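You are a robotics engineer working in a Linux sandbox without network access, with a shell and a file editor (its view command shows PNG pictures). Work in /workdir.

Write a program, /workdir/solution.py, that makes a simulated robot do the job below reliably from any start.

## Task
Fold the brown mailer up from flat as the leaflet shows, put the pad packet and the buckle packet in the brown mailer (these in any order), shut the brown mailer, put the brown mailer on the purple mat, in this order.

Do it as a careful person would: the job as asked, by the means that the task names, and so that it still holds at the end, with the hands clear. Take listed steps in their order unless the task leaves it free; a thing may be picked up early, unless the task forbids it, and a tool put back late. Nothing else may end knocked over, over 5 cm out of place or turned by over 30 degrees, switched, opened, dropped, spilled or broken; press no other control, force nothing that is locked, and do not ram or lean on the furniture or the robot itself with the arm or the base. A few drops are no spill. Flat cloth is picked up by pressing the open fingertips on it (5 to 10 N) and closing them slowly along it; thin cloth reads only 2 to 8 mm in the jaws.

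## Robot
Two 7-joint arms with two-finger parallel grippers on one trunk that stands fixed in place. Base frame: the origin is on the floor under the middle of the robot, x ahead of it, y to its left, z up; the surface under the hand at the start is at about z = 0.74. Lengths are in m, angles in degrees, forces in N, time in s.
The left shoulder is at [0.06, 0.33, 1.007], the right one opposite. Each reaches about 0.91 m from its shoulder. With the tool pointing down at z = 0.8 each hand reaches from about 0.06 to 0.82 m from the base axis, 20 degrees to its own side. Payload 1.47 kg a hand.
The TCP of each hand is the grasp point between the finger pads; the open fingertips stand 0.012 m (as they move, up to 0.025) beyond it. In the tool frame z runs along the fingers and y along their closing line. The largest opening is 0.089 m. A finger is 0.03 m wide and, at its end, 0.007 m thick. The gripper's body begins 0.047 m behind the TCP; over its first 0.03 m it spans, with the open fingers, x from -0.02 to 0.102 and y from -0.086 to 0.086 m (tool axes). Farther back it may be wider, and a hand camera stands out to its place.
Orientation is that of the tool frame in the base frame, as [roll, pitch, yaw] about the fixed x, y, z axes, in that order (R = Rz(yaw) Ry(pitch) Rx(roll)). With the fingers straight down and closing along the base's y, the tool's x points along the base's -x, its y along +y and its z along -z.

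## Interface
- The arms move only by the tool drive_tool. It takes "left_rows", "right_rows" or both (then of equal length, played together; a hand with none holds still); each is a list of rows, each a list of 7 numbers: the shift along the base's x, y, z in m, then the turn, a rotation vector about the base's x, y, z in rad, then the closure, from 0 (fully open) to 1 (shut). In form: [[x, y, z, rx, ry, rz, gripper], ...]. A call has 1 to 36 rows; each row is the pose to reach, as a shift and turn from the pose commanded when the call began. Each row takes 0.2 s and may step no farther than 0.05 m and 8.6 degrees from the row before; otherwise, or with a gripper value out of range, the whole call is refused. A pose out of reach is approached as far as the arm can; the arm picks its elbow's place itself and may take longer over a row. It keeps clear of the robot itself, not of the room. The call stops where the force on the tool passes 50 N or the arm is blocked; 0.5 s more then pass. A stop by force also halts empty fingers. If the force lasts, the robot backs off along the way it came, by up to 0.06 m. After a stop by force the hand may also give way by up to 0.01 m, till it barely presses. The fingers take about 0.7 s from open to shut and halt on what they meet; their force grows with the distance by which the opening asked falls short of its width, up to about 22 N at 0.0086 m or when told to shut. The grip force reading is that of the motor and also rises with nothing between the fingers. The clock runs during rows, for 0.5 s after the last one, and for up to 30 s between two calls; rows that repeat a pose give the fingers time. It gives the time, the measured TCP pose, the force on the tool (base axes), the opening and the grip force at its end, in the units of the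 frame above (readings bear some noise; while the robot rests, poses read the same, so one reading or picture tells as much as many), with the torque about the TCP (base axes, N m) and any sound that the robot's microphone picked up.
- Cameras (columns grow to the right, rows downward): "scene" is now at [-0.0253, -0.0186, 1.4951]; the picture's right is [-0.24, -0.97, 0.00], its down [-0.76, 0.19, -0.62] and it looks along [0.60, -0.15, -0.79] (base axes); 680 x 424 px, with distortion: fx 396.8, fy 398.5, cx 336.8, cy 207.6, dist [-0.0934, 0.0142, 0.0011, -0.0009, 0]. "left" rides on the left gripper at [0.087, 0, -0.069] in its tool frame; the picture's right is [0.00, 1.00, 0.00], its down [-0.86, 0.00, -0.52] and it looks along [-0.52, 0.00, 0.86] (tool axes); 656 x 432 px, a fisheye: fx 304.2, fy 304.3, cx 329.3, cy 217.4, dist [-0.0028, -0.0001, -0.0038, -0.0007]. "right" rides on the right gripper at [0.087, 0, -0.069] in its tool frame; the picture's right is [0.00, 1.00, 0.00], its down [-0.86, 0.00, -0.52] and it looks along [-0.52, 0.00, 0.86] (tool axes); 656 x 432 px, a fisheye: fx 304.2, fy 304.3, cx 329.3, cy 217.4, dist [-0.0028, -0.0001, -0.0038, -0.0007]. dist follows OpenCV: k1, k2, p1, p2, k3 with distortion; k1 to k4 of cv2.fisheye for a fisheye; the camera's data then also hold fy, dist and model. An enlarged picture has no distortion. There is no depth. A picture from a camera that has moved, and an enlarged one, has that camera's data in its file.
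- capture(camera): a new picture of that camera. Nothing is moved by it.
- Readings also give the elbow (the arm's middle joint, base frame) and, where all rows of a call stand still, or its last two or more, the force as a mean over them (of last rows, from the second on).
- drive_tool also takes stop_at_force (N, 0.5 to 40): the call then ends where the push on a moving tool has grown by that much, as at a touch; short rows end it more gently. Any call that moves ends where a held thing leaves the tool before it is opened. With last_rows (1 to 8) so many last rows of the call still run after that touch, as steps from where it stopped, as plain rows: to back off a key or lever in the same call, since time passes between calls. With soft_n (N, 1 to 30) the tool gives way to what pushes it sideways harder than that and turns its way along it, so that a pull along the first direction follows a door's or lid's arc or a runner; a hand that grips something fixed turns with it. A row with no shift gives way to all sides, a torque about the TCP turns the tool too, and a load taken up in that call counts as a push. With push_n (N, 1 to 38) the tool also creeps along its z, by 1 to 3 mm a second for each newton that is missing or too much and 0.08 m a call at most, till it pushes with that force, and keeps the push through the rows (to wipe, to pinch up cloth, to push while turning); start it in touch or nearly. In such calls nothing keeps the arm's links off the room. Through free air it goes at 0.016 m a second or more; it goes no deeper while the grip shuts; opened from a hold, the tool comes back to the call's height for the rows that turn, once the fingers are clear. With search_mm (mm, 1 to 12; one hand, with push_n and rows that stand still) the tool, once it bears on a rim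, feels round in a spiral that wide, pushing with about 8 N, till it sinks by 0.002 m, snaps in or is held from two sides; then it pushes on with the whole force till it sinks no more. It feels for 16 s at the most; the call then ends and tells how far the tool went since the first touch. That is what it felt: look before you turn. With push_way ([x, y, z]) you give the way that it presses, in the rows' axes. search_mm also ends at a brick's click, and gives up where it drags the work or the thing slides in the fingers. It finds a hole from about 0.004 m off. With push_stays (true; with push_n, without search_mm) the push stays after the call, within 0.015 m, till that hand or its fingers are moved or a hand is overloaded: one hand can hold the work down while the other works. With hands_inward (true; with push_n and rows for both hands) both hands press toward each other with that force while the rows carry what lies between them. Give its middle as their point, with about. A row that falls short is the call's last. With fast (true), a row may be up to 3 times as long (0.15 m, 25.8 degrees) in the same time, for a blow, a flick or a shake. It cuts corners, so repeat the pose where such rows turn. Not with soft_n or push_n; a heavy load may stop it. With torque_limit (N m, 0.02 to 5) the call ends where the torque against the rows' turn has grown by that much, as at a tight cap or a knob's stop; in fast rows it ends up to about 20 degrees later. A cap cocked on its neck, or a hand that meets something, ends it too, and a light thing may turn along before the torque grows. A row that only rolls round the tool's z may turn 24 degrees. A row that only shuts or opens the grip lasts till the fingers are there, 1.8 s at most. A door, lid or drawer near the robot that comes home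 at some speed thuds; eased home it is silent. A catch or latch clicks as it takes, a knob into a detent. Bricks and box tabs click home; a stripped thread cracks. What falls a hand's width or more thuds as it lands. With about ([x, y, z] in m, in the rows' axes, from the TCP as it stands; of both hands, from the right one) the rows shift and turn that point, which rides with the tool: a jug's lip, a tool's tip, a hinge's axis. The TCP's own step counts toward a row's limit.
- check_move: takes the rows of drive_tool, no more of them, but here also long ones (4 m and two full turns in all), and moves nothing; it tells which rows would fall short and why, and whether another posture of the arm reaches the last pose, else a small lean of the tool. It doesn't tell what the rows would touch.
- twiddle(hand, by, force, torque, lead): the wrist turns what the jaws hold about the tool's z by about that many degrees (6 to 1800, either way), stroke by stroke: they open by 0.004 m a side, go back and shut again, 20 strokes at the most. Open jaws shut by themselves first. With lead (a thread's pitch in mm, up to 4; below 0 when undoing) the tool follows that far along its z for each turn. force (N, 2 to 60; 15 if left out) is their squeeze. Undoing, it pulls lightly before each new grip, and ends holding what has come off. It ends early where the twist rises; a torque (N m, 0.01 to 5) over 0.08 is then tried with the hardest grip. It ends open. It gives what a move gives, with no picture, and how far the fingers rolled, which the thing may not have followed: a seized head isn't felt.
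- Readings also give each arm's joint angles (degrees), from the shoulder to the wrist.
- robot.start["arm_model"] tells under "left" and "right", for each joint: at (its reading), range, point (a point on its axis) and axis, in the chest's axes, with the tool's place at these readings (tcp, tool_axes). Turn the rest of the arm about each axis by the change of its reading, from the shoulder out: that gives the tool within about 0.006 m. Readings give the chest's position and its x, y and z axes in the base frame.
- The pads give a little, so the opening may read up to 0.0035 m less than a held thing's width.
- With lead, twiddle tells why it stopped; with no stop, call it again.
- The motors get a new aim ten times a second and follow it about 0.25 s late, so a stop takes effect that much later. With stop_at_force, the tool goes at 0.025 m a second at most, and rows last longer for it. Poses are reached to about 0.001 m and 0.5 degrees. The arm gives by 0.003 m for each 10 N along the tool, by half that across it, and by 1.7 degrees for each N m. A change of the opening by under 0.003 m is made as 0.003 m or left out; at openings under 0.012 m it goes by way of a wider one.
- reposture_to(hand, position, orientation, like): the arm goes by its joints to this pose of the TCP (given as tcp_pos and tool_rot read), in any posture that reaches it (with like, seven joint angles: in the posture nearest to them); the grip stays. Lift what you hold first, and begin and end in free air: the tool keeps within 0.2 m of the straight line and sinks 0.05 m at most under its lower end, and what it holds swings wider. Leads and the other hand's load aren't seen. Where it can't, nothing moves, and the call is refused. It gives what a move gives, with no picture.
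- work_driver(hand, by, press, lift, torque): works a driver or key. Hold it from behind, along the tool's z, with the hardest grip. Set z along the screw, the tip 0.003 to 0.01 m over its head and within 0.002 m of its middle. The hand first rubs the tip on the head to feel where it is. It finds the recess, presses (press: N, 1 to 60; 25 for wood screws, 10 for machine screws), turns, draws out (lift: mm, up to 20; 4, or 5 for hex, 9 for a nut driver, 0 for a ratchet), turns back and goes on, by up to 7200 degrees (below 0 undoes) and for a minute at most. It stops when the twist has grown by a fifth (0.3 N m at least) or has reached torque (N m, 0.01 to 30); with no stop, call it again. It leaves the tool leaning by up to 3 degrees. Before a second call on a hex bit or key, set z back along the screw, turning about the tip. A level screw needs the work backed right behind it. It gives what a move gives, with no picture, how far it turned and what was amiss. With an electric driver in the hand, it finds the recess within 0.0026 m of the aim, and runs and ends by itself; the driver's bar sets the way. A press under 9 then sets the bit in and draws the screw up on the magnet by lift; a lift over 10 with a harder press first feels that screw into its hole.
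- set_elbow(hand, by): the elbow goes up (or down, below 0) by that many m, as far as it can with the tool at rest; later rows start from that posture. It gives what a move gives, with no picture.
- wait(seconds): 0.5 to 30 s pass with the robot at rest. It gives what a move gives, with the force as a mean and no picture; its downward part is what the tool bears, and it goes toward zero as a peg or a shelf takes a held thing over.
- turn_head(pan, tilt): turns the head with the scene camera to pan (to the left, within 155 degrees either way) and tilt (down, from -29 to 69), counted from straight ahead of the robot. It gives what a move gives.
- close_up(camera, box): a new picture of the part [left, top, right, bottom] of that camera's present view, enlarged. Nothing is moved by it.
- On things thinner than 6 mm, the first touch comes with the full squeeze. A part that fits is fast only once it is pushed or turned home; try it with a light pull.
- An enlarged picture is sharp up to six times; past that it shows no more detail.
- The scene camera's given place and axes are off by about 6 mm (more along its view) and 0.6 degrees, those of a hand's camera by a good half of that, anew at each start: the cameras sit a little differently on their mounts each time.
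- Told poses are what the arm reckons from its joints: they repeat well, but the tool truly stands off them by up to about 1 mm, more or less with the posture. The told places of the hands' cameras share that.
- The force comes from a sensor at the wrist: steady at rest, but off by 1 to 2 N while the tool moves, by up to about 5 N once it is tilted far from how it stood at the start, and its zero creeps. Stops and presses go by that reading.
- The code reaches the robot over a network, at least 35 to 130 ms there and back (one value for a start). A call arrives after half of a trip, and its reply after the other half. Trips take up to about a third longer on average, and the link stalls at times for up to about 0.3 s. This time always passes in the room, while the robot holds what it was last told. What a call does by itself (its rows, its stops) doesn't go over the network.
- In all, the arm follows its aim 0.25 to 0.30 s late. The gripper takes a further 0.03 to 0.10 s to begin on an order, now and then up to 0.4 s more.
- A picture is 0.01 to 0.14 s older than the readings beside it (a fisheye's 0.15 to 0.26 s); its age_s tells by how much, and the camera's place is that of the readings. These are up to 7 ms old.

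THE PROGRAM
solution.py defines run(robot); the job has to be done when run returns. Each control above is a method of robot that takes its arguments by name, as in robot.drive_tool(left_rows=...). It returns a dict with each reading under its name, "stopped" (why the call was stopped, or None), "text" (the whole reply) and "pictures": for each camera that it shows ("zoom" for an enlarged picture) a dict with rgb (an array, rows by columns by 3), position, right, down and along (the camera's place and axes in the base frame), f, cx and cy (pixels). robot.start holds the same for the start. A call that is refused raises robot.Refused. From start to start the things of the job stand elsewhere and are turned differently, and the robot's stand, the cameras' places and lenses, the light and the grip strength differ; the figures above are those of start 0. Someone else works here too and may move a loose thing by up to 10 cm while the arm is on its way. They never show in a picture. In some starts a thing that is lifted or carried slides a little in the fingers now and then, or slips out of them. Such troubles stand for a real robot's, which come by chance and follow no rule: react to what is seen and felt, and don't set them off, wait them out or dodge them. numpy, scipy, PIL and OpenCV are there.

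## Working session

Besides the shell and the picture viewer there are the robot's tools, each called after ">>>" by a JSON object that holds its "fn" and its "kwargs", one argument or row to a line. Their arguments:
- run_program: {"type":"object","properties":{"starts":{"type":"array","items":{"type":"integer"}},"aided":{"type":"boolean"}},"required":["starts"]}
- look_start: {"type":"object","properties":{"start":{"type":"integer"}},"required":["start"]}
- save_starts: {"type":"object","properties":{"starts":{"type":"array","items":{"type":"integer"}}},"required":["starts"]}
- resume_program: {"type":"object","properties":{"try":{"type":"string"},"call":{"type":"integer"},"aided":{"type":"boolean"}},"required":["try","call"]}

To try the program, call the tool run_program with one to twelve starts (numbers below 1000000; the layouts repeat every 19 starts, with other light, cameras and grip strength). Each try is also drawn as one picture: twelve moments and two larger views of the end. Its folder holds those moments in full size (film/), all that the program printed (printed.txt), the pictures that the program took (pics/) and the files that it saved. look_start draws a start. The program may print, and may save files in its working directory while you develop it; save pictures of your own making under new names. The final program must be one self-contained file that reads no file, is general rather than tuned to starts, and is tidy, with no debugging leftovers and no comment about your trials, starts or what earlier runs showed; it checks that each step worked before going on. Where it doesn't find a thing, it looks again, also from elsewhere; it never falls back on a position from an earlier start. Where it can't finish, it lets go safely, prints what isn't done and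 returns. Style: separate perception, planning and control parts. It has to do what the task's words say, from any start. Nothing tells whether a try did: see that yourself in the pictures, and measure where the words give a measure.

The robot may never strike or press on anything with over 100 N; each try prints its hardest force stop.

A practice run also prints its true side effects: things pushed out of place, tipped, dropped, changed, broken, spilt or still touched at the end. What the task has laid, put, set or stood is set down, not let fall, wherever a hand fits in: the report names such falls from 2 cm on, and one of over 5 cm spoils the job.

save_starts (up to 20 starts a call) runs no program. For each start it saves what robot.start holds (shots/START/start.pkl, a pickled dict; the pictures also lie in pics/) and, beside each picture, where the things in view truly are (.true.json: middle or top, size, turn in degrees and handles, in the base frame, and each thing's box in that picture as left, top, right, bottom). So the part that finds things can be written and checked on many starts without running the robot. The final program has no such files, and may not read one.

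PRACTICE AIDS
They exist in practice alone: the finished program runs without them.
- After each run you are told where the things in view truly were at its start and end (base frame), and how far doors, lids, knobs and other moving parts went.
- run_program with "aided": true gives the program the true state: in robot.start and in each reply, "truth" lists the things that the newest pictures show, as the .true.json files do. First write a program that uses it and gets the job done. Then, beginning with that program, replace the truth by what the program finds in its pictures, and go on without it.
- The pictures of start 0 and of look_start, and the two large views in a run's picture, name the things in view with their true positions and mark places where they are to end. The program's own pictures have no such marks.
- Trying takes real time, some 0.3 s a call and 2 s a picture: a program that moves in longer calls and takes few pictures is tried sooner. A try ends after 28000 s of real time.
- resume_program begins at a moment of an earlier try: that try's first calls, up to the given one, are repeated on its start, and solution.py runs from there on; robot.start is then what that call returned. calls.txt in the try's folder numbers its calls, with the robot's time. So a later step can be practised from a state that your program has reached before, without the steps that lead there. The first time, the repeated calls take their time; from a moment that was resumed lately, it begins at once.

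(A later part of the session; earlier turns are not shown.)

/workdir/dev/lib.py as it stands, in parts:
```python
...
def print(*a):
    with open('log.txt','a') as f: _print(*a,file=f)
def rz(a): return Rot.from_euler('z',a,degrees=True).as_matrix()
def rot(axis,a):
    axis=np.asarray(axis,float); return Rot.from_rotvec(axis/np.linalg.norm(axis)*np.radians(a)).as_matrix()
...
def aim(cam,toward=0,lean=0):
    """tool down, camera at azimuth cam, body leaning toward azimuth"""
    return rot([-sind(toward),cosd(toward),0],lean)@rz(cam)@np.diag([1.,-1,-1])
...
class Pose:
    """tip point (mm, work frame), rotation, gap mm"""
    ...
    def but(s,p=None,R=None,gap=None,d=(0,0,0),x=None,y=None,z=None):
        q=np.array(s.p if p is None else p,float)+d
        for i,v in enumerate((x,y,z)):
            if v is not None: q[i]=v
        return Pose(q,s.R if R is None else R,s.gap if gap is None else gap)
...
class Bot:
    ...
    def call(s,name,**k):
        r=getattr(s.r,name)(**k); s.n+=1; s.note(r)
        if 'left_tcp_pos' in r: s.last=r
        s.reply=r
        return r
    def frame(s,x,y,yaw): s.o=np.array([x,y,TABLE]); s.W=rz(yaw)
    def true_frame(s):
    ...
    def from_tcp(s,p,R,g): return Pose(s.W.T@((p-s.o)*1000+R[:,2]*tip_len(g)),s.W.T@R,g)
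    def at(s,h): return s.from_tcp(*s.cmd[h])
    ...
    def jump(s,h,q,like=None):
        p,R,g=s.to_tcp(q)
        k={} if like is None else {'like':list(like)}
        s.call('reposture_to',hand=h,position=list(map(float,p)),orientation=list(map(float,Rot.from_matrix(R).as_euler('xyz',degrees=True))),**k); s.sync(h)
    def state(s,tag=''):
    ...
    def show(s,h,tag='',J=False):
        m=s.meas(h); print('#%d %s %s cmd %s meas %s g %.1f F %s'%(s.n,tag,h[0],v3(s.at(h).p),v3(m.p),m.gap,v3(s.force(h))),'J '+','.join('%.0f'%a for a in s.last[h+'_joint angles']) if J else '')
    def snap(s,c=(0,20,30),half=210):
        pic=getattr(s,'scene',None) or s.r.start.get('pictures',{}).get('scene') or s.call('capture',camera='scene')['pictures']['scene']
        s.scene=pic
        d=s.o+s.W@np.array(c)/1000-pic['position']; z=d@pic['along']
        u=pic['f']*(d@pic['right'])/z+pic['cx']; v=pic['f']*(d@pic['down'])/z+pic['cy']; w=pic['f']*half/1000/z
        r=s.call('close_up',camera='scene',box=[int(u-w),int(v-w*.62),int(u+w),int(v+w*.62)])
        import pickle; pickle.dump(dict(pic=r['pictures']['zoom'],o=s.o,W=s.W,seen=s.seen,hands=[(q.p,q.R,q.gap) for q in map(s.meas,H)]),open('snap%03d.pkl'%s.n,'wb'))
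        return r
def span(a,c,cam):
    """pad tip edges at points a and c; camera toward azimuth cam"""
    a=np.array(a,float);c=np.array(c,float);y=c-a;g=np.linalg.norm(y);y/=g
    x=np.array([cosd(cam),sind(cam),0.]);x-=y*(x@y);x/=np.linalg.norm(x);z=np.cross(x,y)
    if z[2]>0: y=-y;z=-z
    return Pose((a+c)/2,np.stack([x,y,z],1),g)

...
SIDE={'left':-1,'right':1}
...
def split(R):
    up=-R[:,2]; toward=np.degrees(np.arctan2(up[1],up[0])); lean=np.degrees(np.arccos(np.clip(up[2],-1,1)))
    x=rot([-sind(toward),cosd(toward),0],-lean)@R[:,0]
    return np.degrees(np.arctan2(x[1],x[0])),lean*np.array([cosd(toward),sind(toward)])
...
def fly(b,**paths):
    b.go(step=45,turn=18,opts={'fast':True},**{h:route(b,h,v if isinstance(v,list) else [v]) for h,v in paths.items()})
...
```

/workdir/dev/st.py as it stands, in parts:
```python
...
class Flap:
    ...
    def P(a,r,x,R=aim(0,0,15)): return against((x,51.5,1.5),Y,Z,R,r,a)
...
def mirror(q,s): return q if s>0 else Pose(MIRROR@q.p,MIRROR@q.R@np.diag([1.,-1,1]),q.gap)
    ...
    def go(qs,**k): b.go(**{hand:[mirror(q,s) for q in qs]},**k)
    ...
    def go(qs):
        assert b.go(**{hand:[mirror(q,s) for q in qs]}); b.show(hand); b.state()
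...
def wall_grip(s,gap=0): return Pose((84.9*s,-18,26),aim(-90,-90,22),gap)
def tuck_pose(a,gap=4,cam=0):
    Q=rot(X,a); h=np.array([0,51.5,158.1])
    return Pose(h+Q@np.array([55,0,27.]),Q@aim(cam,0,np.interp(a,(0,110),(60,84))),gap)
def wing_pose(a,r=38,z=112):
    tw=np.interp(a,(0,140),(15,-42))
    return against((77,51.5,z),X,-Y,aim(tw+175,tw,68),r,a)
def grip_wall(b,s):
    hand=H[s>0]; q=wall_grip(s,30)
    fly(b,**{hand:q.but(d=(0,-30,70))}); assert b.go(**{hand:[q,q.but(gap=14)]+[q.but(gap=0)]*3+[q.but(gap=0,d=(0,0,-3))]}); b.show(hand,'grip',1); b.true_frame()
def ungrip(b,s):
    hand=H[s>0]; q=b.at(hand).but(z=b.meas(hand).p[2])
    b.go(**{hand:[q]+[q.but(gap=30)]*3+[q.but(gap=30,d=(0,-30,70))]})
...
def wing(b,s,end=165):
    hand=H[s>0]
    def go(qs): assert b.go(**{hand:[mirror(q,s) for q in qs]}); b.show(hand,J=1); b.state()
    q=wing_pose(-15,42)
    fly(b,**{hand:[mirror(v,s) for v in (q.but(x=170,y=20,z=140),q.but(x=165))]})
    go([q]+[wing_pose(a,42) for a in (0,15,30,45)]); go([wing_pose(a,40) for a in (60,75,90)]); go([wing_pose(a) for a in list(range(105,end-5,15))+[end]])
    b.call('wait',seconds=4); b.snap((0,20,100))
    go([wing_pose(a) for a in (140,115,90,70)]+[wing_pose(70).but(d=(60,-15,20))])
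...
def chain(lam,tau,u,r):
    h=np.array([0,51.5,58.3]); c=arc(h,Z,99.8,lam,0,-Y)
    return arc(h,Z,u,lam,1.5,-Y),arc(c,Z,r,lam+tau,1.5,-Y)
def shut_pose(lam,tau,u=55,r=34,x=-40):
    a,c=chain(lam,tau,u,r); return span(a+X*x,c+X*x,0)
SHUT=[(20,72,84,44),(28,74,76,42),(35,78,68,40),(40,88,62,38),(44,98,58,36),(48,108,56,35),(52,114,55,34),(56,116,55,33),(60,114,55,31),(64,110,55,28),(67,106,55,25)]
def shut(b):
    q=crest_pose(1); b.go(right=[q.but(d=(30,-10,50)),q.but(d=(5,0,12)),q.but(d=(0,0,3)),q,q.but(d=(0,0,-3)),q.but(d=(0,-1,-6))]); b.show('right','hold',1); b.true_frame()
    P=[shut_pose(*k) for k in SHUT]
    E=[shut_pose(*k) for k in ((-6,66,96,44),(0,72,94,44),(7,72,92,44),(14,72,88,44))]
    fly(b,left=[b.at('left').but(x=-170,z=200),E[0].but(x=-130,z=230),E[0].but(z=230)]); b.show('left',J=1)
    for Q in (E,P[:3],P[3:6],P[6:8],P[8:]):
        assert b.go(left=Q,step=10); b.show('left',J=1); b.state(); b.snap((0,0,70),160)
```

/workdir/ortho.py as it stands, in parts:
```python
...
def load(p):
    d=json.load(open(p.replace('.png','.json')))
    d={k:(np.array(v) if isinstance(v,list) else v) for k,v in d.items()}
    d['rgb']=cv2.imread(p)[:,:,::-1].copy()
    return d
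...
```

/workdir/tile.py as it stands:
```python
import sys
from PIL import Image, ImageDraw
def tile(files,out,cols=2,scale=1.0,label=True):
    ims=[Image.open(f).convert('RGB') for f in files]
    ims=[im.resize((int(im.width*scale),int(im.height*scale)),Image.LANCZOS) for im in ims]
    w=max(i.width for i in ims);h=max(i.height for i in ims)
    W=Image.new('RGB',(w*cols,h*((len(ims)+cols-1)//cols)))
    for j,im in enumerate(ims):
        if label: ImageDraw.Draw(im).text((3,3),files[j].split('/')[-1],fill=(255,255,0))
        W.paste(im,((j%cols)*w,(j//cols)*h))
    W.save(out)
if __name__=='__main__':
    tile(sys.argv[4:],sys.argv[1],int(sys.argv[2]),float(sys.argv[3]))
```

```bash
cd /workdir; python3 -c "
import pickle,numpy as np
s=pickle.load(open('shots/10/start.pkl','rb'))
print([k for k in s])
for h in ('left','right'):
    print(h,s['arm_model'][h])
print(s['left_joint angles'],s['right_joint angles'],s['left_tcp_pos'],s['right_tcp_pos'])
"; cat dev/model.py dev/col.py; cat log.sh last.sh; ./log.sh | tail -30
```

```text
['stopped', 'text', 'time', 'left_tcp_pos', 'left_tool_rot', 'left_ft_force', 'left_torque', 'left_finger_gap', 'left_grip_force', 'left_joint angles', 'left_elbow', 'right_tcp_pos', 'right_tool_rot', 'right_ft_force', 'right_torque', 'right_finger_gap', 'right_grip_force', 'right_joint angles', 'right_elbow', 'chest position', 'chest axes', 'head pan, tilt', 'pictures', 'arm_model']
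left {'at': [-23.94, -15.49, -24.51, 127.98, -6.9, 66.32, 135.22], 'range': [[-175.0, 175.0], [-116.0, 118.0], [-175.0, 175.0], [-3.0, 181.0], [-175.0, 175.0], [-95.0, 178.0], [-175.0, 175.0]], 'point': [[0.06, 0.33, 0.0], [0.06, 0.33, 0.0], [-0.0115, 0.2983, 0.2824], [0.0217, 0.3368, 0.2951], [0.2594, 0.5865, 0.2281], [0.2594, 0.5865, 0.2281], [0.3133, 0.6401, 0.1311]], 'axis': [[0.0, 0.0, -1.0], [-0.4058, 0.914, 0.0], [0.244, 0.1083, -0.9637], [-0.7346, 0.6694, -0.1108], [-0.6492, -0.646, 0.4015], [-0.7056, 0.7087, -0.0007], [-0.0006, 0.0004, 1.0]], 'slides': [False, False, False, False, False, False, False], 'tcp': [0.3134, 0.64, -0.0187], 'tool_axes': [[-1.0, -0.0017, -0.0006], [-0.0017, 1.0, -0.0004], [0.0006, -0.0004, -1.0]]}
right {'at': [36.16, -6.17, -7.29, 120.58, -0.89, 65.61, -150.77], 'range': [[-175.0, 175.0], [-116.0, 118.0], [-175.0, 175.0], [-3.0, 181.0], [-175.0, 175.0], [-95.0, 178.0], [-175.0, 175.0]], 'point': [[0.06, -0.33, 0.0], [0.06, -0.33, 0.0], [0.0346, -0.3486, 0.2913], [0.0803, -0.3234, 0.2969], [0.3808, -0.1563, 0.2257], [0.3808, -0.1563, 0.2257], [0.447, -0.1192, 0.1286]], 'axis': [[0.0, 0.0, 1.0], [-0.59, 0.8074, 0.0], [-0.0868, -0.0634, 0.9942], [-0.4834, 0.8753, 0.0136], [0.7941, 0.4451, -0.4139], [-0.4891, 0.8722, -0.0005], [-0.0007, -0.0009, -1.0]], 'slides': [False, False, False, False, False, False, False], 'tcp': [0.4469, -0.1194, -0.0212], 'tool_axes': [[-1.0, -0.0008, 0.0007], [-0.0008, 1.0, -0.0009], [-0.0007, -0.0009, -1.0]]}
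[-23.9, -15.5, -24.5, 128.0, -6.9, 66.3, 135.2] [36.2, -6.2, -7.3, 120.6, -0.9, 65.6, -150.8] [0.3136, 0.6401, 0.9884] [0.4469, -0.1195, 0.9859]
def _panels():
    P={'floor':(None,None,None,[(-88.2,-51.5),(88.2,-51.5),(88.2,51.5),(-88.2,51.5)]),
       'F':('floor',(0,-51.5),-Y,[(-85,-51.5),(-85,-108.5),(-11,-108.5),(-8,-100.7),(0,-97.5),(8,-100.7),(11,-108.5),(85,-108.5),(85,-51.5)]),
       'B':('floor',(0,51.5),Y,[(85,51.5),(85,108.3),(-85,108.3),(-85,51.5)]),
       'lid':('B',(0,108.3),Y,[(77,108.3),(77,208.1),(-77,208.1),(-77,108.3)]),
       'tuck':('lid',(0,208.1),Y,[(72.5,208.1),(72.5,240),(70,250),(62.5,257.5),(52.5,260),(-52.5,260),(-62.5,257.5),(-70,250),(-72.5,240),(-72.5,208.1)])}
    for s,k in ((1,'R'),(-1,'L')):
        def add(n,par,x,poly): P[k+n]=(par,(s*x,0),s*X,[(s*a,c) for a,c in poly])
        for t,w in ((-1,'F'),(1,'B')): add(w+'e',w,84.9,[(84.9,t*55),(132,t*55),(132,t*92),(108,t*106.3),(84.9,t*106.5)])
        add('o','floor',88.2,[(88.2,-53),(145.3,-53),(145.3,53),(88.2,53)])
        add('t',k+'o',145.3,[(145.3,-49.5),(152,-49.5),(152,49.5),(145.3,49.5)])
        add('i',k+'t',152,[(152,-49.3),(207.5,-46),(207.5,46),(152,49.3)])
        add('w','lid',77,[(77,111.5),(87,113),(96,118),(106,127),(116,140),(125,154),(125,186),(77,203)])
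    return P
PANELS=_panels()
def place(angles):
    T={'floor':(np.eye(3),np.zeros(3))}
    for n,(par,h,e,poly) in PANELS.items():
        if par:
            R=rot(np.cross(e,Z),angles.get(n,0)); h=np.array([*h,1.5]); A,t=T[par]; T[n]=(A@R,A@(h-R@h)+t)
    return T
exec(open('/workdir/dev/lib.py').read()); print=_print
exec(open('/workdir/dev/model.py').read()); exec(open('/workdir/dev/st.py').read())
import cv2
from scipy.spatial import ConvexHull
def samples(poly):
    poly=np.array(poly,float); pts=[a+(c-a)*t for a,c in zip(poly,np.roll(poly,-1,0)) for t in np.arange(0,1,3/np.linalg.norm(c-a))]
    lo,hi=poly.min(0),poly.max(0)
    pts+=[(x,y) for x in np.arange(lo[0],hi[0],5) for y in np.arange(lo[1],hi[1],5) if cv2.pointPolygonTest(poly.astype(np.float32),(float(x),float(y)),False)>0]
    return np.c_[np.array(pts),np.full(len(pts),1.5)]
SAM={n:samples(v[3]) for n,v in PANELS.items()}
import functools
@functools.lru_cache(None)
def hand(gap):
    g=gap/2; d=tip_len(gap)-tip_len(0); out={}
    def loft(*secs): return np.array([(x,y,-s) for s,x0,x1,y0,y1 in secs for x in (x0,x1) for y in (y0,y1)],float)
    for k in (1,-1):
        out['fing%d'%k]=loft((0,-15,15,k*g,k*(g+6.5)),(40,-15,15,k*g,k*(g+8)))
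        out['rib%d'%k]=loft((8,-6,6,k*g,k*(g+8)),(32,-6,6,k*g,k*(g+13)))
        out['link%d'%k]=loft((32,-9,9,k*g,k*(g+13)),(52,-13,13,k*g,k*(g+32)),(66,-13,13,k*g*.6,k*(g+34)),(80+d,-9,9,k*20,k*(48+g*.85)))
    out['shell']=loft((70+d,-18,18,-52,52),(102+d,-25,25,-51,51),(160+d,-36,36,-42,42))
    c=[(np.cos(a),np.sin(a)) for a in np.arange(12)*np.pi/6]
    out['cone']=np.array([(r*x,r*y,-s-d) for s,r in ((105,23),(150,38),(175,44),(300,46)) for x,y in c])
    out['cam']=loft((90+d,70,104,-17,17),(125+d,70,104,-17,17)); out['arm']=loft((110+d,70,90,-7,7),(150+d,25,45,-7,7))
    out['plug']=loft((105+d,-58,-25,-18,18),(145+d,-58,-25,-18,18))
    return {n:(v,np.unique(ConvexHull(v).equations.round(5),axis=0)) for n,v in out.items()}
def clear(q,angles,skip=()):
    T=place(angles); res=[]; Hd=hand(round(q.gap))
    for n in PANELS:
        p=((SAM[n]@T[n][0].T+T[n][1])-q.p)@q.R
        for m,(v,E) in Hd.items():
            if n in skip and m[:3] in ('fin','rib'): continue
            res.append(((p@E[:,:3].T+E[:,3]).max(1).min()-1.5,n,m))
    res+=[((v@q.R.T+q.p)[:,2].min(),'table',m) for m,(v,E) in Hd.items() if m[:3] not in('fin','rib')]
    return min(res)
def apart(a,c):
    best=(1e9,)
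    for m,(v,E) in hand(round(a.gap)).items():
        for n,(w,G) in hand(round(c.gap)).items():
            V=v@a.R.T+a.p; W=w@c.R.T+c.p; N=np.r_[E[:,:3]@a.R.T,-G[:,:3]@c.R.T,np.eye(3),-np.eye(3)]
            best=min(best,(((W@N.T).min(0)-(V@N.T).max(0)).max(),m,n))
    return best
def draw(items,fn='/workdir/pics/t.png',sc=1.1):
    rows=[]
    for u,v in ((X,Y),(X,Z),(Y,Z)):
        row=[]
        for angles,qs in items:
            im=np.full((300,380,3),255,np.uint8); o=np.array([190,170 if v is Y else 280])
            def px(p): return (np.c_[p@u,-(p@v)]*sc*.85+o).astype(np.int32)
            T=place(angles)
            for n,d in PANELS.items(): cv2.polylines(im,[px(np.c_[np.array(d[3]),np.full(len(d[3]),1.5)]@T[n][0].T+T[n][1])],True,(30,100,170),1,cv2.LINE_AA)
            for q,c in zip(qs,((200,50,0),(0,140,0))):
                for w,_ in hand(round(q.gap)).values(): cv2.polylines(im,[cv2.convexHull(px(w@q.R.T+q.p))],True,c,1,cv2.LINE_AA)
            row.append(im)
        rows.append(np.hstack(row))
    cv2.imwrite(fn,np.vstack(rows))
#!/bin/bash
cd /workdir; d=${1:-$(ls -d runs/* | tail -1)}; cat $(find $d -name log.txt)
#!/bin/bash
# usage: last.sh cols scale [glob] [run]
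cd /workdir; d=${4:-$(ls -d runs/* | tail -1)}; python3 tile.py pics/t.png $1 $2 $(ls $d/pics/${3:-*}.png | grep -v '/000_'); echo $d
frame 0.4788 0.0404 -90.68
#0 : F=91 B=90 tuck=73 Lo=90 Lt=94 Li=87 Ro=90 Rt=94 Lw=1 Rw=-1 | box 0.4,0.2,2.0 yaw -91 tilt 0
#2  r cmd 112.6,27.7,112.0 meas 113.2,28.4,112.2 g 0.0 F 1.5,2.5,-0.5 J -113,-44,111,131,106,101,-138
#2 : B=91 lid=5 Ri=85 Rw=30 | box 0.4,-0.8,3.0 yaw -91 tilt 1
#3  r cmd 84.8,11.5,112.0 meas 85.2,11.9,111.7 g 0.0 F 1.9,2.0,0.0 J -90,-33,104,146,125,79,-136
#3 : lid=4 Rw=85 | box 0.4,-0.8,3.0 yaw -91 tilt 1
#4  r cmd 42.7,32.8,112.0 meas 42.3,33.4,112.6 g 0.0 F 0.5,0.1,-0.2 J -73,-34,107,144,155,54,-132
#4 : B=90 lid=-4 Rw=153 | box -0.6,1.2,2.0 yaw -90 tilt 1
#8  r cmd 157.7,3.6,132.0 meas 157.5,4.3,132.6 g 0.0 F -0.3,1.2,0.3 J -102,-35,98,144,106,95,-139
#8 : lid=-1 LFe=90 Rw=89 | box 0.4,0.2,2.0 yaw -91 tilt 0
   #10 ["right hand out of reach, approached as far as the arm can: row 7 (row 7: the arm would meet the robot's body; short by 0"]
   #10 LAG right 25.41425369201493 36.14730797914432 ['time: 391.2', "right hand out of reach, approached as far as the arm can: row 7 (row 7: the arm would meet the robot's body; short by 0.013 m and 19.0 degrees)", "right joints allow a turn about the tool's z of: [0.0, 0.0]"] [-67.9, -115.7, 69.8, 151.0, 112.4, 115.4, -173.6]
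File "solution.py", line 383, in run | File "solution.py", line 194, in fly | File "solution.py", line 121, in go | RuntimeError: lag | 
```

```bash
cd /workdir; ls runs | tail -5; ls runs/045*; cat runs/045*/calls.txt | tail -22 | cut -c1-150
```

```text
041_start10
042_start10
043_start10
044_start10
045_start10
cal.jsonl
calls.txt
film
film.png
log.txt
pics
printed.txt
snap007.pkl
snap009.pkl
solution.py
182 348.2 s drive_tool
183 350.4 s drive_tool
184 353.3 s drive_tool
185 353.4 s capture
186 353.6 s close_up
187 356.3 s drive_tool
188 359.0 s drive_tool
189 360.9 s drive_tool
190 362.4 s drive_tool
191 367.0 s wait
192 367.1 s close_up
193 370.6 s drive_tool
194 373.5 s drive_tool
195 375.5 s drive_tool
196 376.8 s drive_tool
197 379.3 s drive_tool
198 384.0 s wait
199 384.1 s capture
200 384.3 s close_up
201 386.8 s drive_tool
202 386.9 s close_up
203 391.2 s drive_tool
```

```bash
cd /workdir; ls runs/045*/pics runs/045*/film; ./last.sh 2 1.0
```

```text
runs/045_start10/film:
00_338s.png
01_338s.png
02_356s.png
03_356s.png
04_356s.png
05_376s.png
06_376s.png
07_384s.png
08_384s.png
09_384s.png
10_391s.png
11_391s.png

runs/045_start10/pics:
253_scene.json
253_scene.png
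254_zoom.json
254_zoom.png
256_zoom.json
256_zoom.png
runs/045_start10
```

View /workdir/pics/t.png

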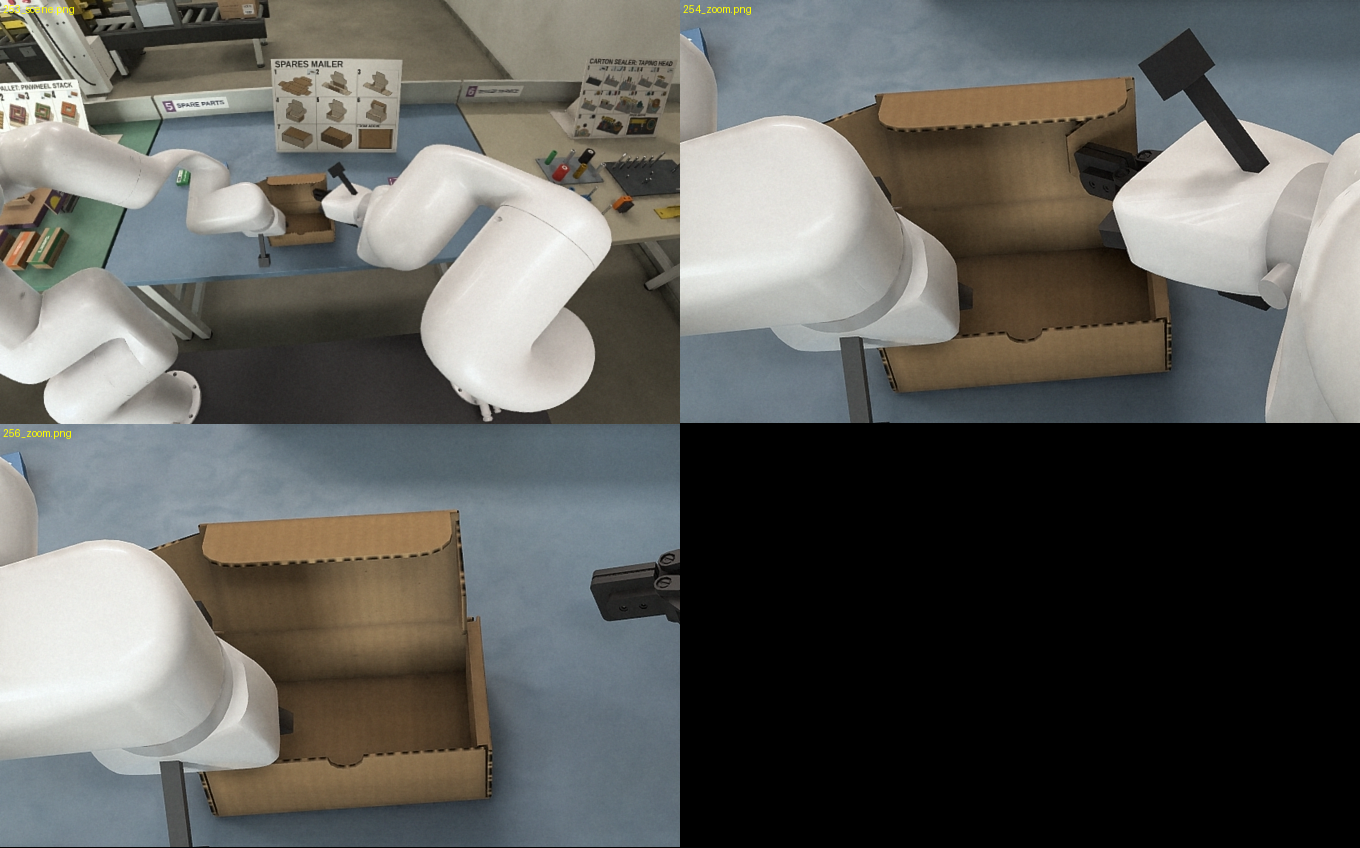

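```bash
cd /workdir; cat > dev/kin.py <<'E'
exec(open('/workdir/dev/col.py').read())
import pickle
from scipy.optimize import least_squares
AM=pickle.load(open('/workdir/shots/10/start.pkl','rb'))['arm_model']
RNG=np.array(AM['right']['range'])
def fk(h,J,pts=False):
    m=AM[h]; R=np.eye(3); t=np.zeros(3); P=[]
    for q,q0,p,a in zip(J,m['at'],m['point'],m['axis']):
        p=np.array(p); P.append(R@p+t+[0,0,1.007]); Q=rot(a,q-q0); t=R@(p-Q@p)+t; R=R@Q
    out=R@np.array(m['tcp'])+t+[0,0,1.007],R@np.array(m['tool_axes']).T
    return (out,P) if pts else out
class FB:
    o=np.array([.475,.04,.74]); W=rz(-90)
    to_tcp=Bot.to_tcp; from_tcp=Bot.from_tcp
fb=FB()
def ik(h,q,J0,w=1e-3):
    p,R,_=fb.to_tcp(q); J0=np.array(J0,float)
    def f(J):
        a,B=fk(h,J); return np.r_[(a-p)*1000,np.degrees(Rot.from_matrix(B@R.T).as_rotvec()),w*(J-J0)]
    r=least_squares(f,np.clip(J0,RNG[:,0]+.1,RNG[:,1]-.1),bounds=RNG.T); return r.x,np.linalg.norm(r.fun[:6])
E
python3 - <<'E'
exec(open('/workdir/dev/kin.py').read())
import glob
for f in ['runs/043_start10','runs/044_start10','runs/045_start10']:
  for l in open('/workdir/'+f+'/cal.jsonl'):
    d=json.loads(l)
    if d[1]=='right':
        (p,R),P=fk('right',d[-1],True)
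        q=fb.from_tcp(np.array(d[2]),np.array(d[3]),0)
        print(d[0],np.round(d[-1]),'err %.1f'%(1000*np.linalg.norm(p-d[4])),'elbow',P[3]*1000,'wrist',P[4]*1000,'tip',q.p.round(), split(q.R)[0].round(),split(q.R)[1].round())
E
```

```text
1 [ -40.   17.   71.  129.  -22.   48. -134.] err 0.9 elbow [ 168.3 -356.7 1283. ] wrist [ 401.9 -162.9 1106.4] tip [150. -20.  95.] -91.0 [-0. -0.]
2 [ -40.   17.   71.  129.  -22.   48. -134.] err 0.4 elbow [ 168.3 -356.7 1283. ] wrist [ 401.5 -163.  1105.9] tip [150. -20.  95.] -91.0 [-0. -0.]
3 [-70.  42.  87. 126.  27.  41. -99.] err 0.5 elbow [ 175.5 -497.1 1224.6] wrist [ 454.  -315.8 1111.3] tip [126.  55. 225.] 180.0 [60. -0.]
4 [-55.  45.  80. 125.  28.  29. -99.] err 0.4 elbow [ 225.9 -475.6 1206.7] wrist [ 454.4 -245.3 1072.4] tip [ 56.  56. 185.] 180.0 [60. -0.]
7 [ -63.   72.   86.  144.   13.   -4. -136.] err 1.1 elbow [ 233.8 -555.8 1093. ] wrist [ 373.8 -246.1 1004.9] tip [ 56.  38. 179.] -153.0 [ 72. -19.]
8 [ -68.  100.   73.  142.  -32.    0. -158.] err 0.5 elbow [ 214.2 -575.3  938.8] wrist [ 367.6 -262.   899. ] tip [ 56.  29. 163.] -113.0 [ 86. -20.]
9 [ -72.  118.   72.  134.  -48.   18. -176.] err 0.4 elbow [ 185.1 -554.9  857.4] wrist [ 393.8 -272.5  860. ] tip [ 56.  29. 152.] -84.0 [ 91. -12.]
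10 [ -72.  117.   72.  134.  -49.   18. -176.] err 0.3 elbow [ 186.5 -554.6  858.1] wrist [ 395.2 -272.2  861. ] tip [ 56.  34. 141.] -57.0 [93. -8.]
1 [ -40.   17.   71.  129.  -22.   48. -134.] err 0.5 elbow [ 168.3 -356.7 1283. ] wrist [ 401.5 -163.  1105.9] tip [150. -20.  95.] -91.0 [-0. -0.]
2 [ -40.   17.   71.  129.  -22.   48. -134.] err 0.5 elbow [ 168.3 -356.7 1283. ] wrist [ 401.5 -163.  1105.9] tip [150. -20.  95.] -91.0 [-0. -0.]
3 [-96.   8. 110. 126.  35.  53. -24.] err 0.9 elbow [ 106.1 -359.6 1299.6] wrist [ 422.1 -263.4 1180.4] tip [151.  24. 216.] 107.0 [36. -0.]
4 [-112.  -18.  110.  121.   80.   83.   53.] err 0.2 elbow [ 146.4 -247.  1279.5] wrist [ 465.2 -297.6 1141.1] tip [125.  53. 225.] -0.0 [60. -0.]
5 [-110.  -25.  117.  120.   89.   78.   52.] err 0.3 elbow [ 154.8 -209.6 1262.2] wrist [ 466.9 -226.4 1102.1] tip [ 55.  53. 185.] -0.0 [60. -0.]
8 [-104.  -18.  116.  137.  111.   73.   -2.] err 0.6 elbow [ 132.8 -234.2 1279.3] wrist [ 401.3 -237.1 1053. ] tip [ 55.  36. 179.] 27.0 [ 72. -19.]
9 [-115.  -33.  123.  139.  124.  100.  -48.] err 1.0 elbow [ 176.4 -183.2 1238.3] wrist [ 399.2 -265.5  979.6] tip [ 55.  27. 163.] 67.0 [ 86. -20.]
10 [-120.  -44.  126.  133.  126.  114.  -72.] err 0.2 elbow [ 210.8 -157.8 1197.3] wrist [ 423.9 -279.4  946. ] tip [ 55.  27. 152.] 96.0 [ 91. -12.]
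11 [-123.  -50.  127.  130.  128.  121.  -95.] err 0.5 elbow [ 228.  -146.2 1170.1] wrist [ 438.7 -284.   925.3] tip [ 55.  32. 141.] 123.0 [93. -8.]
14 [-125.  -34.  118.  140.  112.  109.  -46.] err 0.4 elbow [ 203.  -205.7 1236.6] wrist [ 400.6 -355.5  988. ] tip [145.  26. 165.] 62.0 [ 84. -20.]
15 [-119.  -95.   89.  126.  145.  158. -176.] err 0.3 elbow [ 248.7 -100.9  984.6] wrist [ 460.2 -380.6 1002.6] tip [168.  21. 142.] -123.0 [73.  7.]
16 [-119.  -95.   89.  126.  145.  158. -176.] err 0.4 elbow [ 248.7 -100.9  984.5] wrist [ 460.2 -380.7 1001.9] tip [165.  81. 112.] -107.0 [71.  9.]
1 [-138.  -58.  117.  101.   95.  120. -142.] err 0.5 elbow [ 283.9 -189.2 1143.6] wrist [ 563.6 -356.  1012.3] tip [165.  73. 112.] -171.0 [66. 17.]
2 [-113.  -44.  111.  131.  106.  101. -138.] err 0.3 elbow [ 190.6 -150.8 1205.6] wrist [ 442.9 -297.3 1010.2] tip [113.  30. 112.] 171.0 [68. -5.]
3 [ -90.  -33.  104.  146.  125.   79. -136.] err 0.8 elbow [ 110.5 -158.1 1244.7] wrist [ 357.2 -237.6 1007.8] tip [ 85.  14. 112.] 153.0 [ 63. -26.]
4 [ -73.  -34.  107.  144.  155.   54. -132.] err 0.4 elbow [  57.6 -147.5 1242.1] wrist [ 317.1 -136.3 1005.9] tip [ 43.  36. 112.] 132.0 [ 50. -46.]
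8 [-102.  -35.   98.  144.  106.   95. -139.] err 0.4 elbow [ 148.4 -171.1 1242.6] wrist [ 381.  -327.  1030.8] tip [157.   6. 132.] 161.0 [ 66. -17.]
10 [ -68. -116.   70.  151.  112.  115. -174.] err 0.2 elbow [  3.4 -59.6 896.2] wrist [ 282.3 -163.3 1082.6] tip [154. -66.  96.] -91.0 [ -0. -22.]
```

```bash
cd /workdir; cat >> dev/kin.py <<'E'
def swivel(h,J):
    _,P=fk(h,J,True); S,E,W=P[0],P[3],P[4]; u=(W-S)/np.linalg.norm(W-S); up=Z-u*(u@Z); up/=np.linalg.norm(up); out=np.cross(u,up)*SIDE[h]
    return np.degrees(np.arctan2((E-S)@out,(E-S)@up))
def iks(h,q,J0,sw):
    p,R,_=fb.to_tcp(q); J0=np.array(J0,float)
    def f(J):
        a,B=fk(h,J); return np.r_[(a-p)*1000,np.degrees(Rot.from_matrix(B@R.T).as_rotvec()),.3*(swivel(h,J)-sw)]
    r=least_squares(f,np.clip(J0,RNG[:,0]+.1,RNG[:,1]-.1),bounds=RNG.T); return r.x,np.linalg.norm(r.fun[:6])
def jpath(h,A,B,n=8,g=0):
    for t in np.linspace(0,1,n+1):
        q=fb.from_tcp(*fk(h,np.array(A)+(np.array(B)-np.array(A))*t),g); print('  ',q.p.round(),split(q.R)[0].round(),split(q.R)[1].round())
E
python3 - <<'E'
exec(open('/workdir/dev/kin.py').read())
home=Pose((200,-40,180),aim(-110),0)
for n,q,J0 in (('home',home,[-40,17,71,129,-22,48,-134]),('grip',wall_grip(1),[-37,20,62,143,-79,26,-88]),('gripup',wall_grip(1).but(d=(70,-30,90)),[-37,20,62,143,-79,26,-88]),('tuck0',tuck_pose(0),[-112,-18,110,121,80,83,53]),('tuck128',tuck_pose(128),[-123,-50,127,130,128,121,-95]),('wing0',wing_pose(-15),[-113,-44,111,131,106,101,-138]),('wing165',wing_pose(165),[-73,-34,107,144,155,54,-132])):
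    for sw in (-30,0,25,50):
        J,e=iks('right',q,J0,sw); print(n,sw,J.round(),round(e,2))
J,_=iks('right',wall_grip(1).but(d=(70,-30,90)),[-37,20,62,143,-79,26,-88],15)
jpath('right',[-102,-35,98,144,106,95,-139],J)
E
```

```text
home -30 [ -51.  -28.   68.  130.   29.   65. -159.] 0.0
home 0 [  24.   -9.   -0.  131.   -0.   58. -136.] 0.0
home 25 [ -85.   24.  115.  130.  -25.   63. -116.] 0.0
home 50 [ -69.   46.  108.  128.  -45.   75. -100.] 0.0
grip -30 [ 108.   35.  -61.  137.   49.   16. -171.] 0.0
grip 0 [ 36.  14.  -0. 137. -51.  17. -96.] 0.0
grip 25 [-22.  29.  61. 134. -78.  37. -81.] 0.0
grip 50 [-34.  51.  78. 133. -92.  59. -79.] 0.0
gripup -30 [ -32.  -31.   72.  151.   35.   26. -168.] 0.0
gripup 0 [  33.  -11.   -0.  151.  -30.   24. -121.] 0.0
gripup 25 [101. -26. -66. 147. -62.  41. -99.] 0.0
gripup 50 [115. -49. -74. 146. -78.  62. -91.] 0.0
tuck0 -30 [-105.  -31.  109.  120.   93.   85.   52.] 0.0
tuck0 0 [-161.  -13.  175.  121.   76.   61.   54.] 0.01
tuck0 25 [-161.  -13.  175.  121.   76.   61.   54.] 0.13
tuck0 50 [-161.  -13.  175.  121.   77.   61.   54.] 0.26
tuck128 -30 [-131.  -44.  135.  128.  119.  114.  -99.] 0.0
tuck128 0 [-169.  -33.  175.  126.  103.   92. -107.] 0.02
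tuck128 25 [-169.  -32.  175.  127.  103.   92. -107.] 0.17
tuck128 50 [-169.  -32.  175.  127.  103.   91. -107.] 0.33
wing0 -30 [-143.  -45.  135.  102.   86.  103. -139.] 0.0
wing0 0 [-173.  -36.  175.  103.   69.   83. -135.] 0.02
wing0 25 [-173.  -36.  175.  103.   69.   83. -135.] 0.15
wing0 50 [-173.  -36.  175.  103.   69.   83. -135.] 0.28
wing165 -30 [ -74.  -32.  108.  145.  154.   54. -134.] 0.0
wing165 0 [-144.  -10.  175.  142.  156.   42. -162.] 0.0
wing165 25 [-144.  -10.  175.  142.  156.   41. -162.] 0.06
wing165 50 [-144.  -10.  175.  142.  156.   41. -162.] 0.12
   [154.   7. 136.] 162.0 [ 66. -17.]
   [142. -58. 141.] 176.0 [53. -0.]
   [ 160. -104.  152.] -171.0 [38.  7.]
   [ 192. -125.  163.] -160.0 [25.  9.]
   [ 223. -123.  168.] -149.0 [13.  6.]
   [ 240. -102.  166.] -137.0 [5. 1.]
   [235. -74. 156.] -124.0 [-1. -7.]
   [205. -52. 139.] -108.0 [ -3. -15.]
   [155. -48. 116.] -90.0 [  0. -22.]
```

```bash
cd /workdir/dev; python3 - <<'E'
s=open('st.py').read()
s=s.replace("""    fly(b,**{hand:q.but(d=(0,-30,70))}); assert b.go(**{hand:[q,q.but(gap=14)]""","""    b.jump(hand,q.but(d=(60*s,-30,90),gap=b.at(hand).gap),[-25,20,62,143,-60,30,-100]); b.show(hand,J=1); assert b.go(**{hand:[q.but(d=(0,-30,70)),q,q.but(gap=14)]""")
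s=s.replace("""    fly(b,**{hand:[mirror(v,s) for v in (q.but(x=170,y=20,z=140),q.but(x=165))]})
""","""    b.jump(hand,mirror(q.but(x=185,y=20,z=130,gap=b.at(hand).gap),s),[-120,-35,115,125,90,95,-138]); b.show(hand,J=1); go([q.but(x=165)])
""")
open('st.py','w').write(s)
E
cat > r.py <<'E'
def run(robot):
    b=Bot(robot); b.true_frame(); b.state()
    grip_wall(b,1); ungrip(b,-1); b.go(left=b.at('left').but(x=-150,z=120)); wing(b,-1); b.snap((0,20,100)); ungrip(b,1); b.true_frame()
    b.jump('left',Pose((-170,0,200),aim(0),0),[-50,20,75,125,-20,55,-50]); b.show('left',J=1)
    shut(b)
E
./mk st.py r.py
```

```text
(no output)
```

>>> {"fn": "resume_program", "kwargs": {
  "try": "045_start10",
  "call": 201,
  "aided": true
}}

```text
start 10: the program ran to its end; ended at 442 s after 28 calls; force stops 0; side effects: spares box lid is still touched; spares box flap is still touched; spares box right roll is still touched; picture: runs/046_start10/film.png
truly, at the start (base frame, m): brown mailer middle [0.483, 0.019, 0.741], turned -103.0 degrees; pad packet middle [0.728, 0.32, 0.748], turned -75.0 degrees; brown mailer inside top [0.486, 0.018, 0.743], turned -103.0 degrees; buckle packet middle [0.71, 0.427, 0.748], turned -177.0 degrees; purple mat top [0.57, -0.35, 0.742], turned -90.0 degrees; brown mailer right wall top middle [0.449, -0.126, 0.741], turned to -0.0 degrees (shut 90.0, open 0.0); brown mailer right outer wall middle [0.456, -0.095, 0.741], turned to -0.0 degrees (shut 90.0, open 0.0); brown mailer right inner wall middle [0.441, -0.156, 0.741], turned to -0.0 degrees (shut 90.0, open 0.0); brown mailer right front ear middle [0.382, -0.068, 0.741], turned to -0.0 degrees (shut 90.0, open 0.0); brown mailer right back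 ear middle [0.535, -0.104, 0.741], turned to 0.0 degrees (shut 90.0, open 0.0); brown mailer front wall middle [0.405, 0.037, 0.741], turned to 0.0 degrees (shut 90.0, open 0.0); brown mailer back wall middle [0.561, 0.0, 0.741], turned to -0.0 degrees (shut 90.0, open 0.0); brown mailer right lid wing middle [0.615, -0.113, 0.741], turned to 0.0 degrees (shut 90.0, open 0.0); lamp box middle [0.46, 0.771, 0.761], turned -3.0 degrees; brown mailer lid middle [0.637, -0.017, 0.741], turned to -0.0 degrees (shut 90.0, open 0.0); pad box middle [0.46, 0.859, 0.756], turned -2.0 degrees
truly, at the end (base frame, m): brown mailer middle [0.479, 0.04, 0.741], turned -90.0 degrees; pad packet middle [0.728, 0.32, 0.748], turned -75.0 degrees; brown mailer inside top [0.483, 0.04, 0.743], turned -90.0 degrees; buckle packet middle [0.71, 0.427, 0.748], turned -177.0 degrees; brown mailer right wall top middle [0.479, -0.045, 0.798], turned to 92.9 degrees (shut 90.0, open 0.0); brown mailer right lid wing middle [0.475, -0.037, 0.803], turned to 89.1 degrees (shut 90.0, open 0.0); brown mailer right outer wall middle [0.479, -0.048, 0.77], turned to 89.8 degrees (shut 90.0, open 0.0); brown mailer tuck flap middle [0.438, 0.04, 0.819], turned to 111.5 degrees (shut 90.0, open 0.0); brown mailer right inner wall middle [0.479, -0.041, 0.77], turned to 86.3 degrees (shut 90.0, open 0.0); brown mailer lid middle [0.485, 0.04, 0.821], turned to 61.4 degrees (shut 90.0, open 0.0); brown mailer left lid wing middle [0.476, 0.118, 0.803], turned to 88.2 degrees (shut 90.0, open 0.0); brown mailer right front ear middle [0.449, -0.045, 0.769], turned to 89.5 degrees (shut 90.0, open 0.0); brown mailer left wall top middle [0.48, 0.125, 0.798], turned to 92.4 degrees (shut 90.0, open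 0.0); brown mailer left inner wall middle [0.48, 0.122, 0.771], turned to 86.8 degrees (shut 90.0, open 0.0); brown mailer left front ear middle [0.45, 0.126, 0.769], turned to 89.4 degrees (shut 90.0, open 0.0); brown mailer front wall middle [0.427, 0.041, 0.77], turned to 89.5 degrees (shut 90.0, open 0.0)
truly, parts that move: brown mailer right wall top turns from 90 (shut) to 0 (open) degrees: -0 at the start, -0 to 94.3 on the way, 92.9 at the end; brown mailer right outer wall turns from 90 (shut) to 0 (open) degrees: -0 at the start, -0 to 90.4 on the way, 89.8 at the end; brown mailer right inner wall turns from 90 (shut) to 0 (open) degrees: -0 at the start, -0 to 86.5 on the way, 86.3 at the end; brown mailer right front ear turns from 90 (shut) to 0 (open) degrees: -0 at the start, -0 to 89.5 on the way, 89.5 at the end; brown mailer right back ear turns from 90 (shut) to 0 (open) degrees: 0 at the start, 0 to 0 on the way, 0 at the end; brown mailer front wall turns from 90 (shut) to 0 (open) degrees: 0 at the start, 0 to 90.6 on the way, 89.5 at the end; brown mailer back wall turns from 90 (shut) to 0 (open) degrees: -0 at the start, -0 to 91.3 on the way, 91.3 at the end; brown mailer right lid wing turns from 90 (shut) to 0 (open) degrees: 0 at the start, -1.3 to 153.4 on the way, 89.1 at the end
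```

```bash
cd /workdir; ./log.sh; ./last.sh 3 0.7 '*zoom'
```

```text
frame 0.4792 0.0402 -90.68
#0 : F=90 B=89 lid=-1 tuck=72 LFe=90 Lo=90 Lt=94 Ro=90 Rt=94 Ri=85 Lw=1 Rw=89 | box 0.2,-0.2,2.0 yaw -91 tilt 0
#1  r cmd 144.9,-47.9,116.7 meas 144.9,-47.9,116.7 g 0.0 F 0.1,0.4,0.2 J 8,-11,28,150,-20,24,-126
#2 grip r cmd 84.9,-18.0,23.0 meas 85.1,-17.2,25.3 g 9.6 F 1.9,-1.4,5.7 J 9,17,27,135,-62,23,-88
frame 0.4792 0.0398 -90.68
#5  l cmd -185.1,20.3,130.8 meas -185.1,20.3,130.8 g 30.0 F -0.9,-0.1,0.2 J -149,-49,120,105,76,121,-152
#6  l cmd -165.0,70.9,112.0 meas -164.8,70.3,111.2 g 0.0 F -0.8,-0.1,0.1 J -153,-55,125,94,83,120,-146
#6 : F=89 Lt=92 Ri=86 | box -2.2,0.8,2.0 yaw -91 tilt 0
#7  l cmd -112.6,27.7,112.0 meas -113.5,27.0,111.0 g 0.0 F -2.4,1.6,0.1 J -131,-40,117,127,93,103,-145
#7 : B=91 lid=6 Lw=32 | box -2.2,-0.2,3.0 yaw -90 tilt 1
#8  l cmd -84.8,11.5,112.0 meas -85.5,11.2,111.3 g 0.0 F -2.0,1.6,0.3 J -110,-24,109,146,108,81,-143
#8 : lid=4 Ro=90 Lw=86 | box -1.2,0.8,4.0 yaw -90 tilt 1
#9  l cmd -42.7,32.8,112.0 meas -42.3,31.9,111.2 g 0.0 F -1.2,-0.2,0.8 J -90,-16,109,150,140,56,-145
#9 : B=90 lid=-4 Lw=154 | box -0.2,1.8,3.0 yaw -91 tilt 1
#13  l cmd -157.7,3.6,132.0 meas -158.1,3.5,131.5 g 0.0 F -0.2,0.1,0.3 J -124,-30,106,139,91,96,-144
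#13 : lid=-1 Li=87 Ro=90 Lw=88 | box -0.2,1.8,2.0 yaw -91 tilt 0
frame 0.4801 0.0396 -90.68
#16  l cmd -169.8,0.5,199.6 meas -169.8,0.5,199.6 g 0.0 F -0.2,-0.1,0.1 J -72,44,105,120,-43,78,-41
#17 hold r cmd 94.7,-1.0,48.3 meas 93.4,1.3,52.8 g 19.9 F 0.6,0.3,10.8 J 131,-43,-111,136,-16,18,-154
frame 0.4803 0.0395 -90.78
#18  l cmd -40.0,43.8,230.0 meas -40.5,43.6,230.2 g 47.3 F -0.5,-0.0,0.0 J 5,63,63,32,-30,128,-47
#19  l cmd -40.0,7.6,151.9 meas -40.3,6.9,152.4 g 50.4 F -0.2,1.6,1.2 J -28,50,77,94,-35,88,-36
#19 : B=91 lid=11 Rt=93 | box -0.4,-0.3,1.0 yaw -91 tilt 0
#21  l cmd -40.0,-14.7,120.3 meas -39.8,-15.5,122.0 g 57.6 F -0.0,1.0,3.6 J -36,47,81,109,-40,76,-31
#21 : lid=31 tuck=78 RFe=90 | box -0.4,-0.3,1.0 yaw -91 tilt 0
#23  l cmd -40.0,-13.7,95.3 meas -39.6,-16.2,96.6 g 49.6 F 0.6,-0.9,3.5 J -43,40,83,124,-51,59,-23
#23 : lid=45 tuck=105 Lo=89 | box -0.4,-0.3,1.0 yaw -91 tilt 0
#25  l cmd -40.0,-15.3,86.0 meas -40.2,-14.5,87.9 g 46.4 F 1.4,2.6,2.7 J -46,36,84,130,-59,51,-15
#25 : lid=49 tuck=118 | box -0.4,-1.3,1.0 yaw -90 tilt 0
#27  l cmd -40.0,-21.7,76.9 meas -40.1,-21.5,78.5 g 46.0 F -0.2,1.1,4.8 J -45,36,83,131,-60,51,-14
#27 : lid=61 tuck=112 | box -0.4,-1.3,1.0 yaw -90 tilt 0
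runs/046_start10
```

View /workdir/pics/t.png

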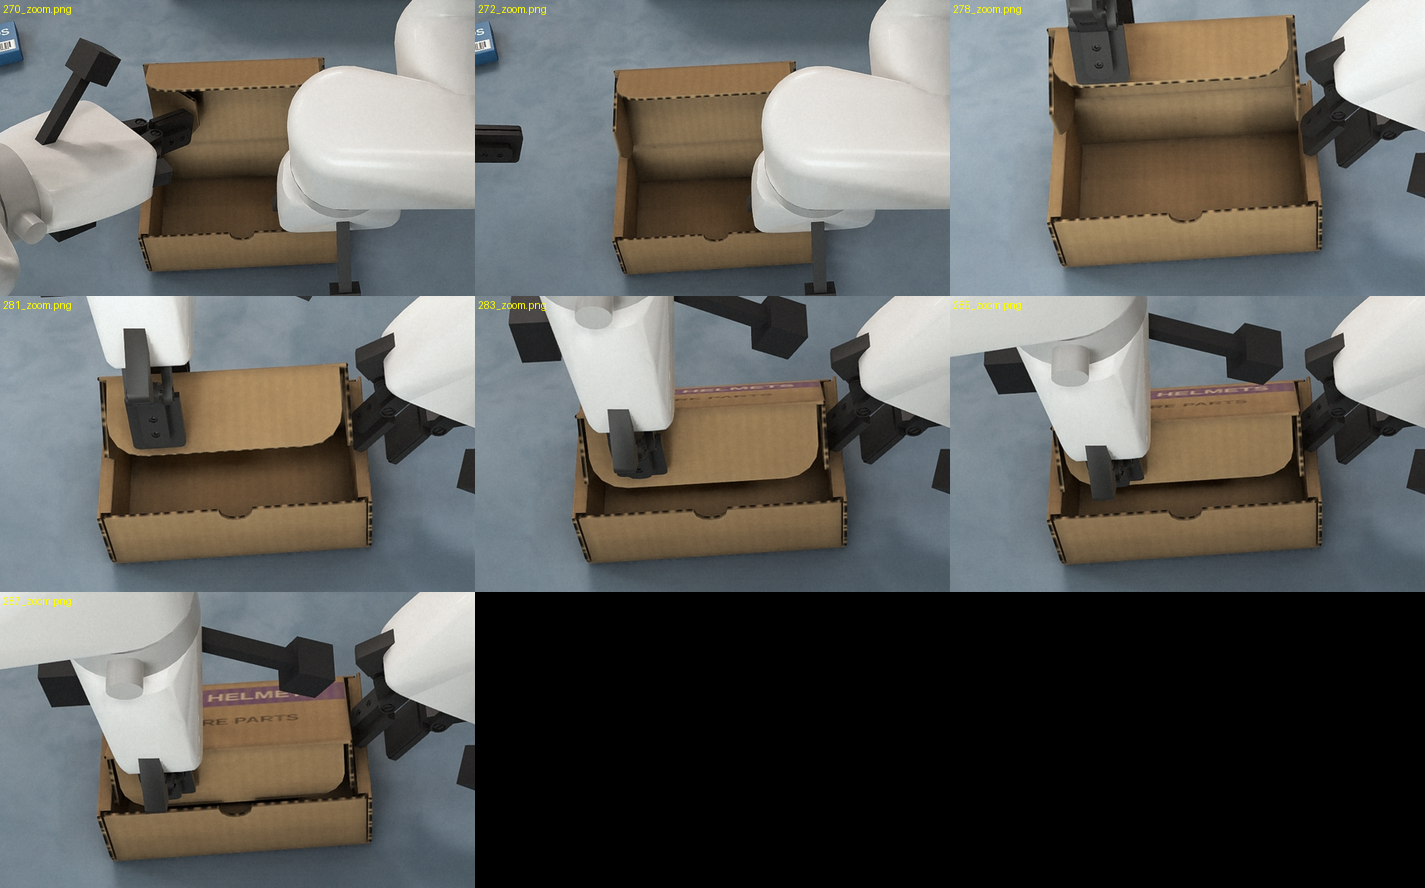

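```bash
cd /workdir/dev; cat >> st.py <<'E'
def lid_pose(lam,u,c,x=-40): return span(chain(lam,0,u,0)[0]+X*x,(x,*c),0)
def shut2(b):
    for k in ((70,56,(-49,73)),(75,57,(-54,73)),(81,58,(-56,70)),(86,59,(-56,67)),(90,60,(-56,64)),(93,60,(-56,63)),(96,60,(-56,62))):
        assert b.go(left=lid_pose(*k),step=10); b.show('left',J=1); b.state()
    b.call('wait',seconds=4); b.snap((0,0,50),160)
    for dz in (5,5,10,40):
        b.go(left=b.at('left').but(d=(0,0,dz))); b.show('left'); b.state()
    b.go(left=b.at('left').but(x=-200,z=150)); b.snap((0,0,50),160); b.call('wait',seconds=20); b.state()
E
cat > r.py <<'E'
def run(robot):
    b=Bot(robot); b.true_frame(); b.state(); b.frame(0.4803,0.0395,-90.78); b.cmd['left']=b.to_tcp(shut_pose(*SHUT[-1])); b.loose=set()
    shut2(b)
E
./mk st.py r.py
```

```text
(no output)
```

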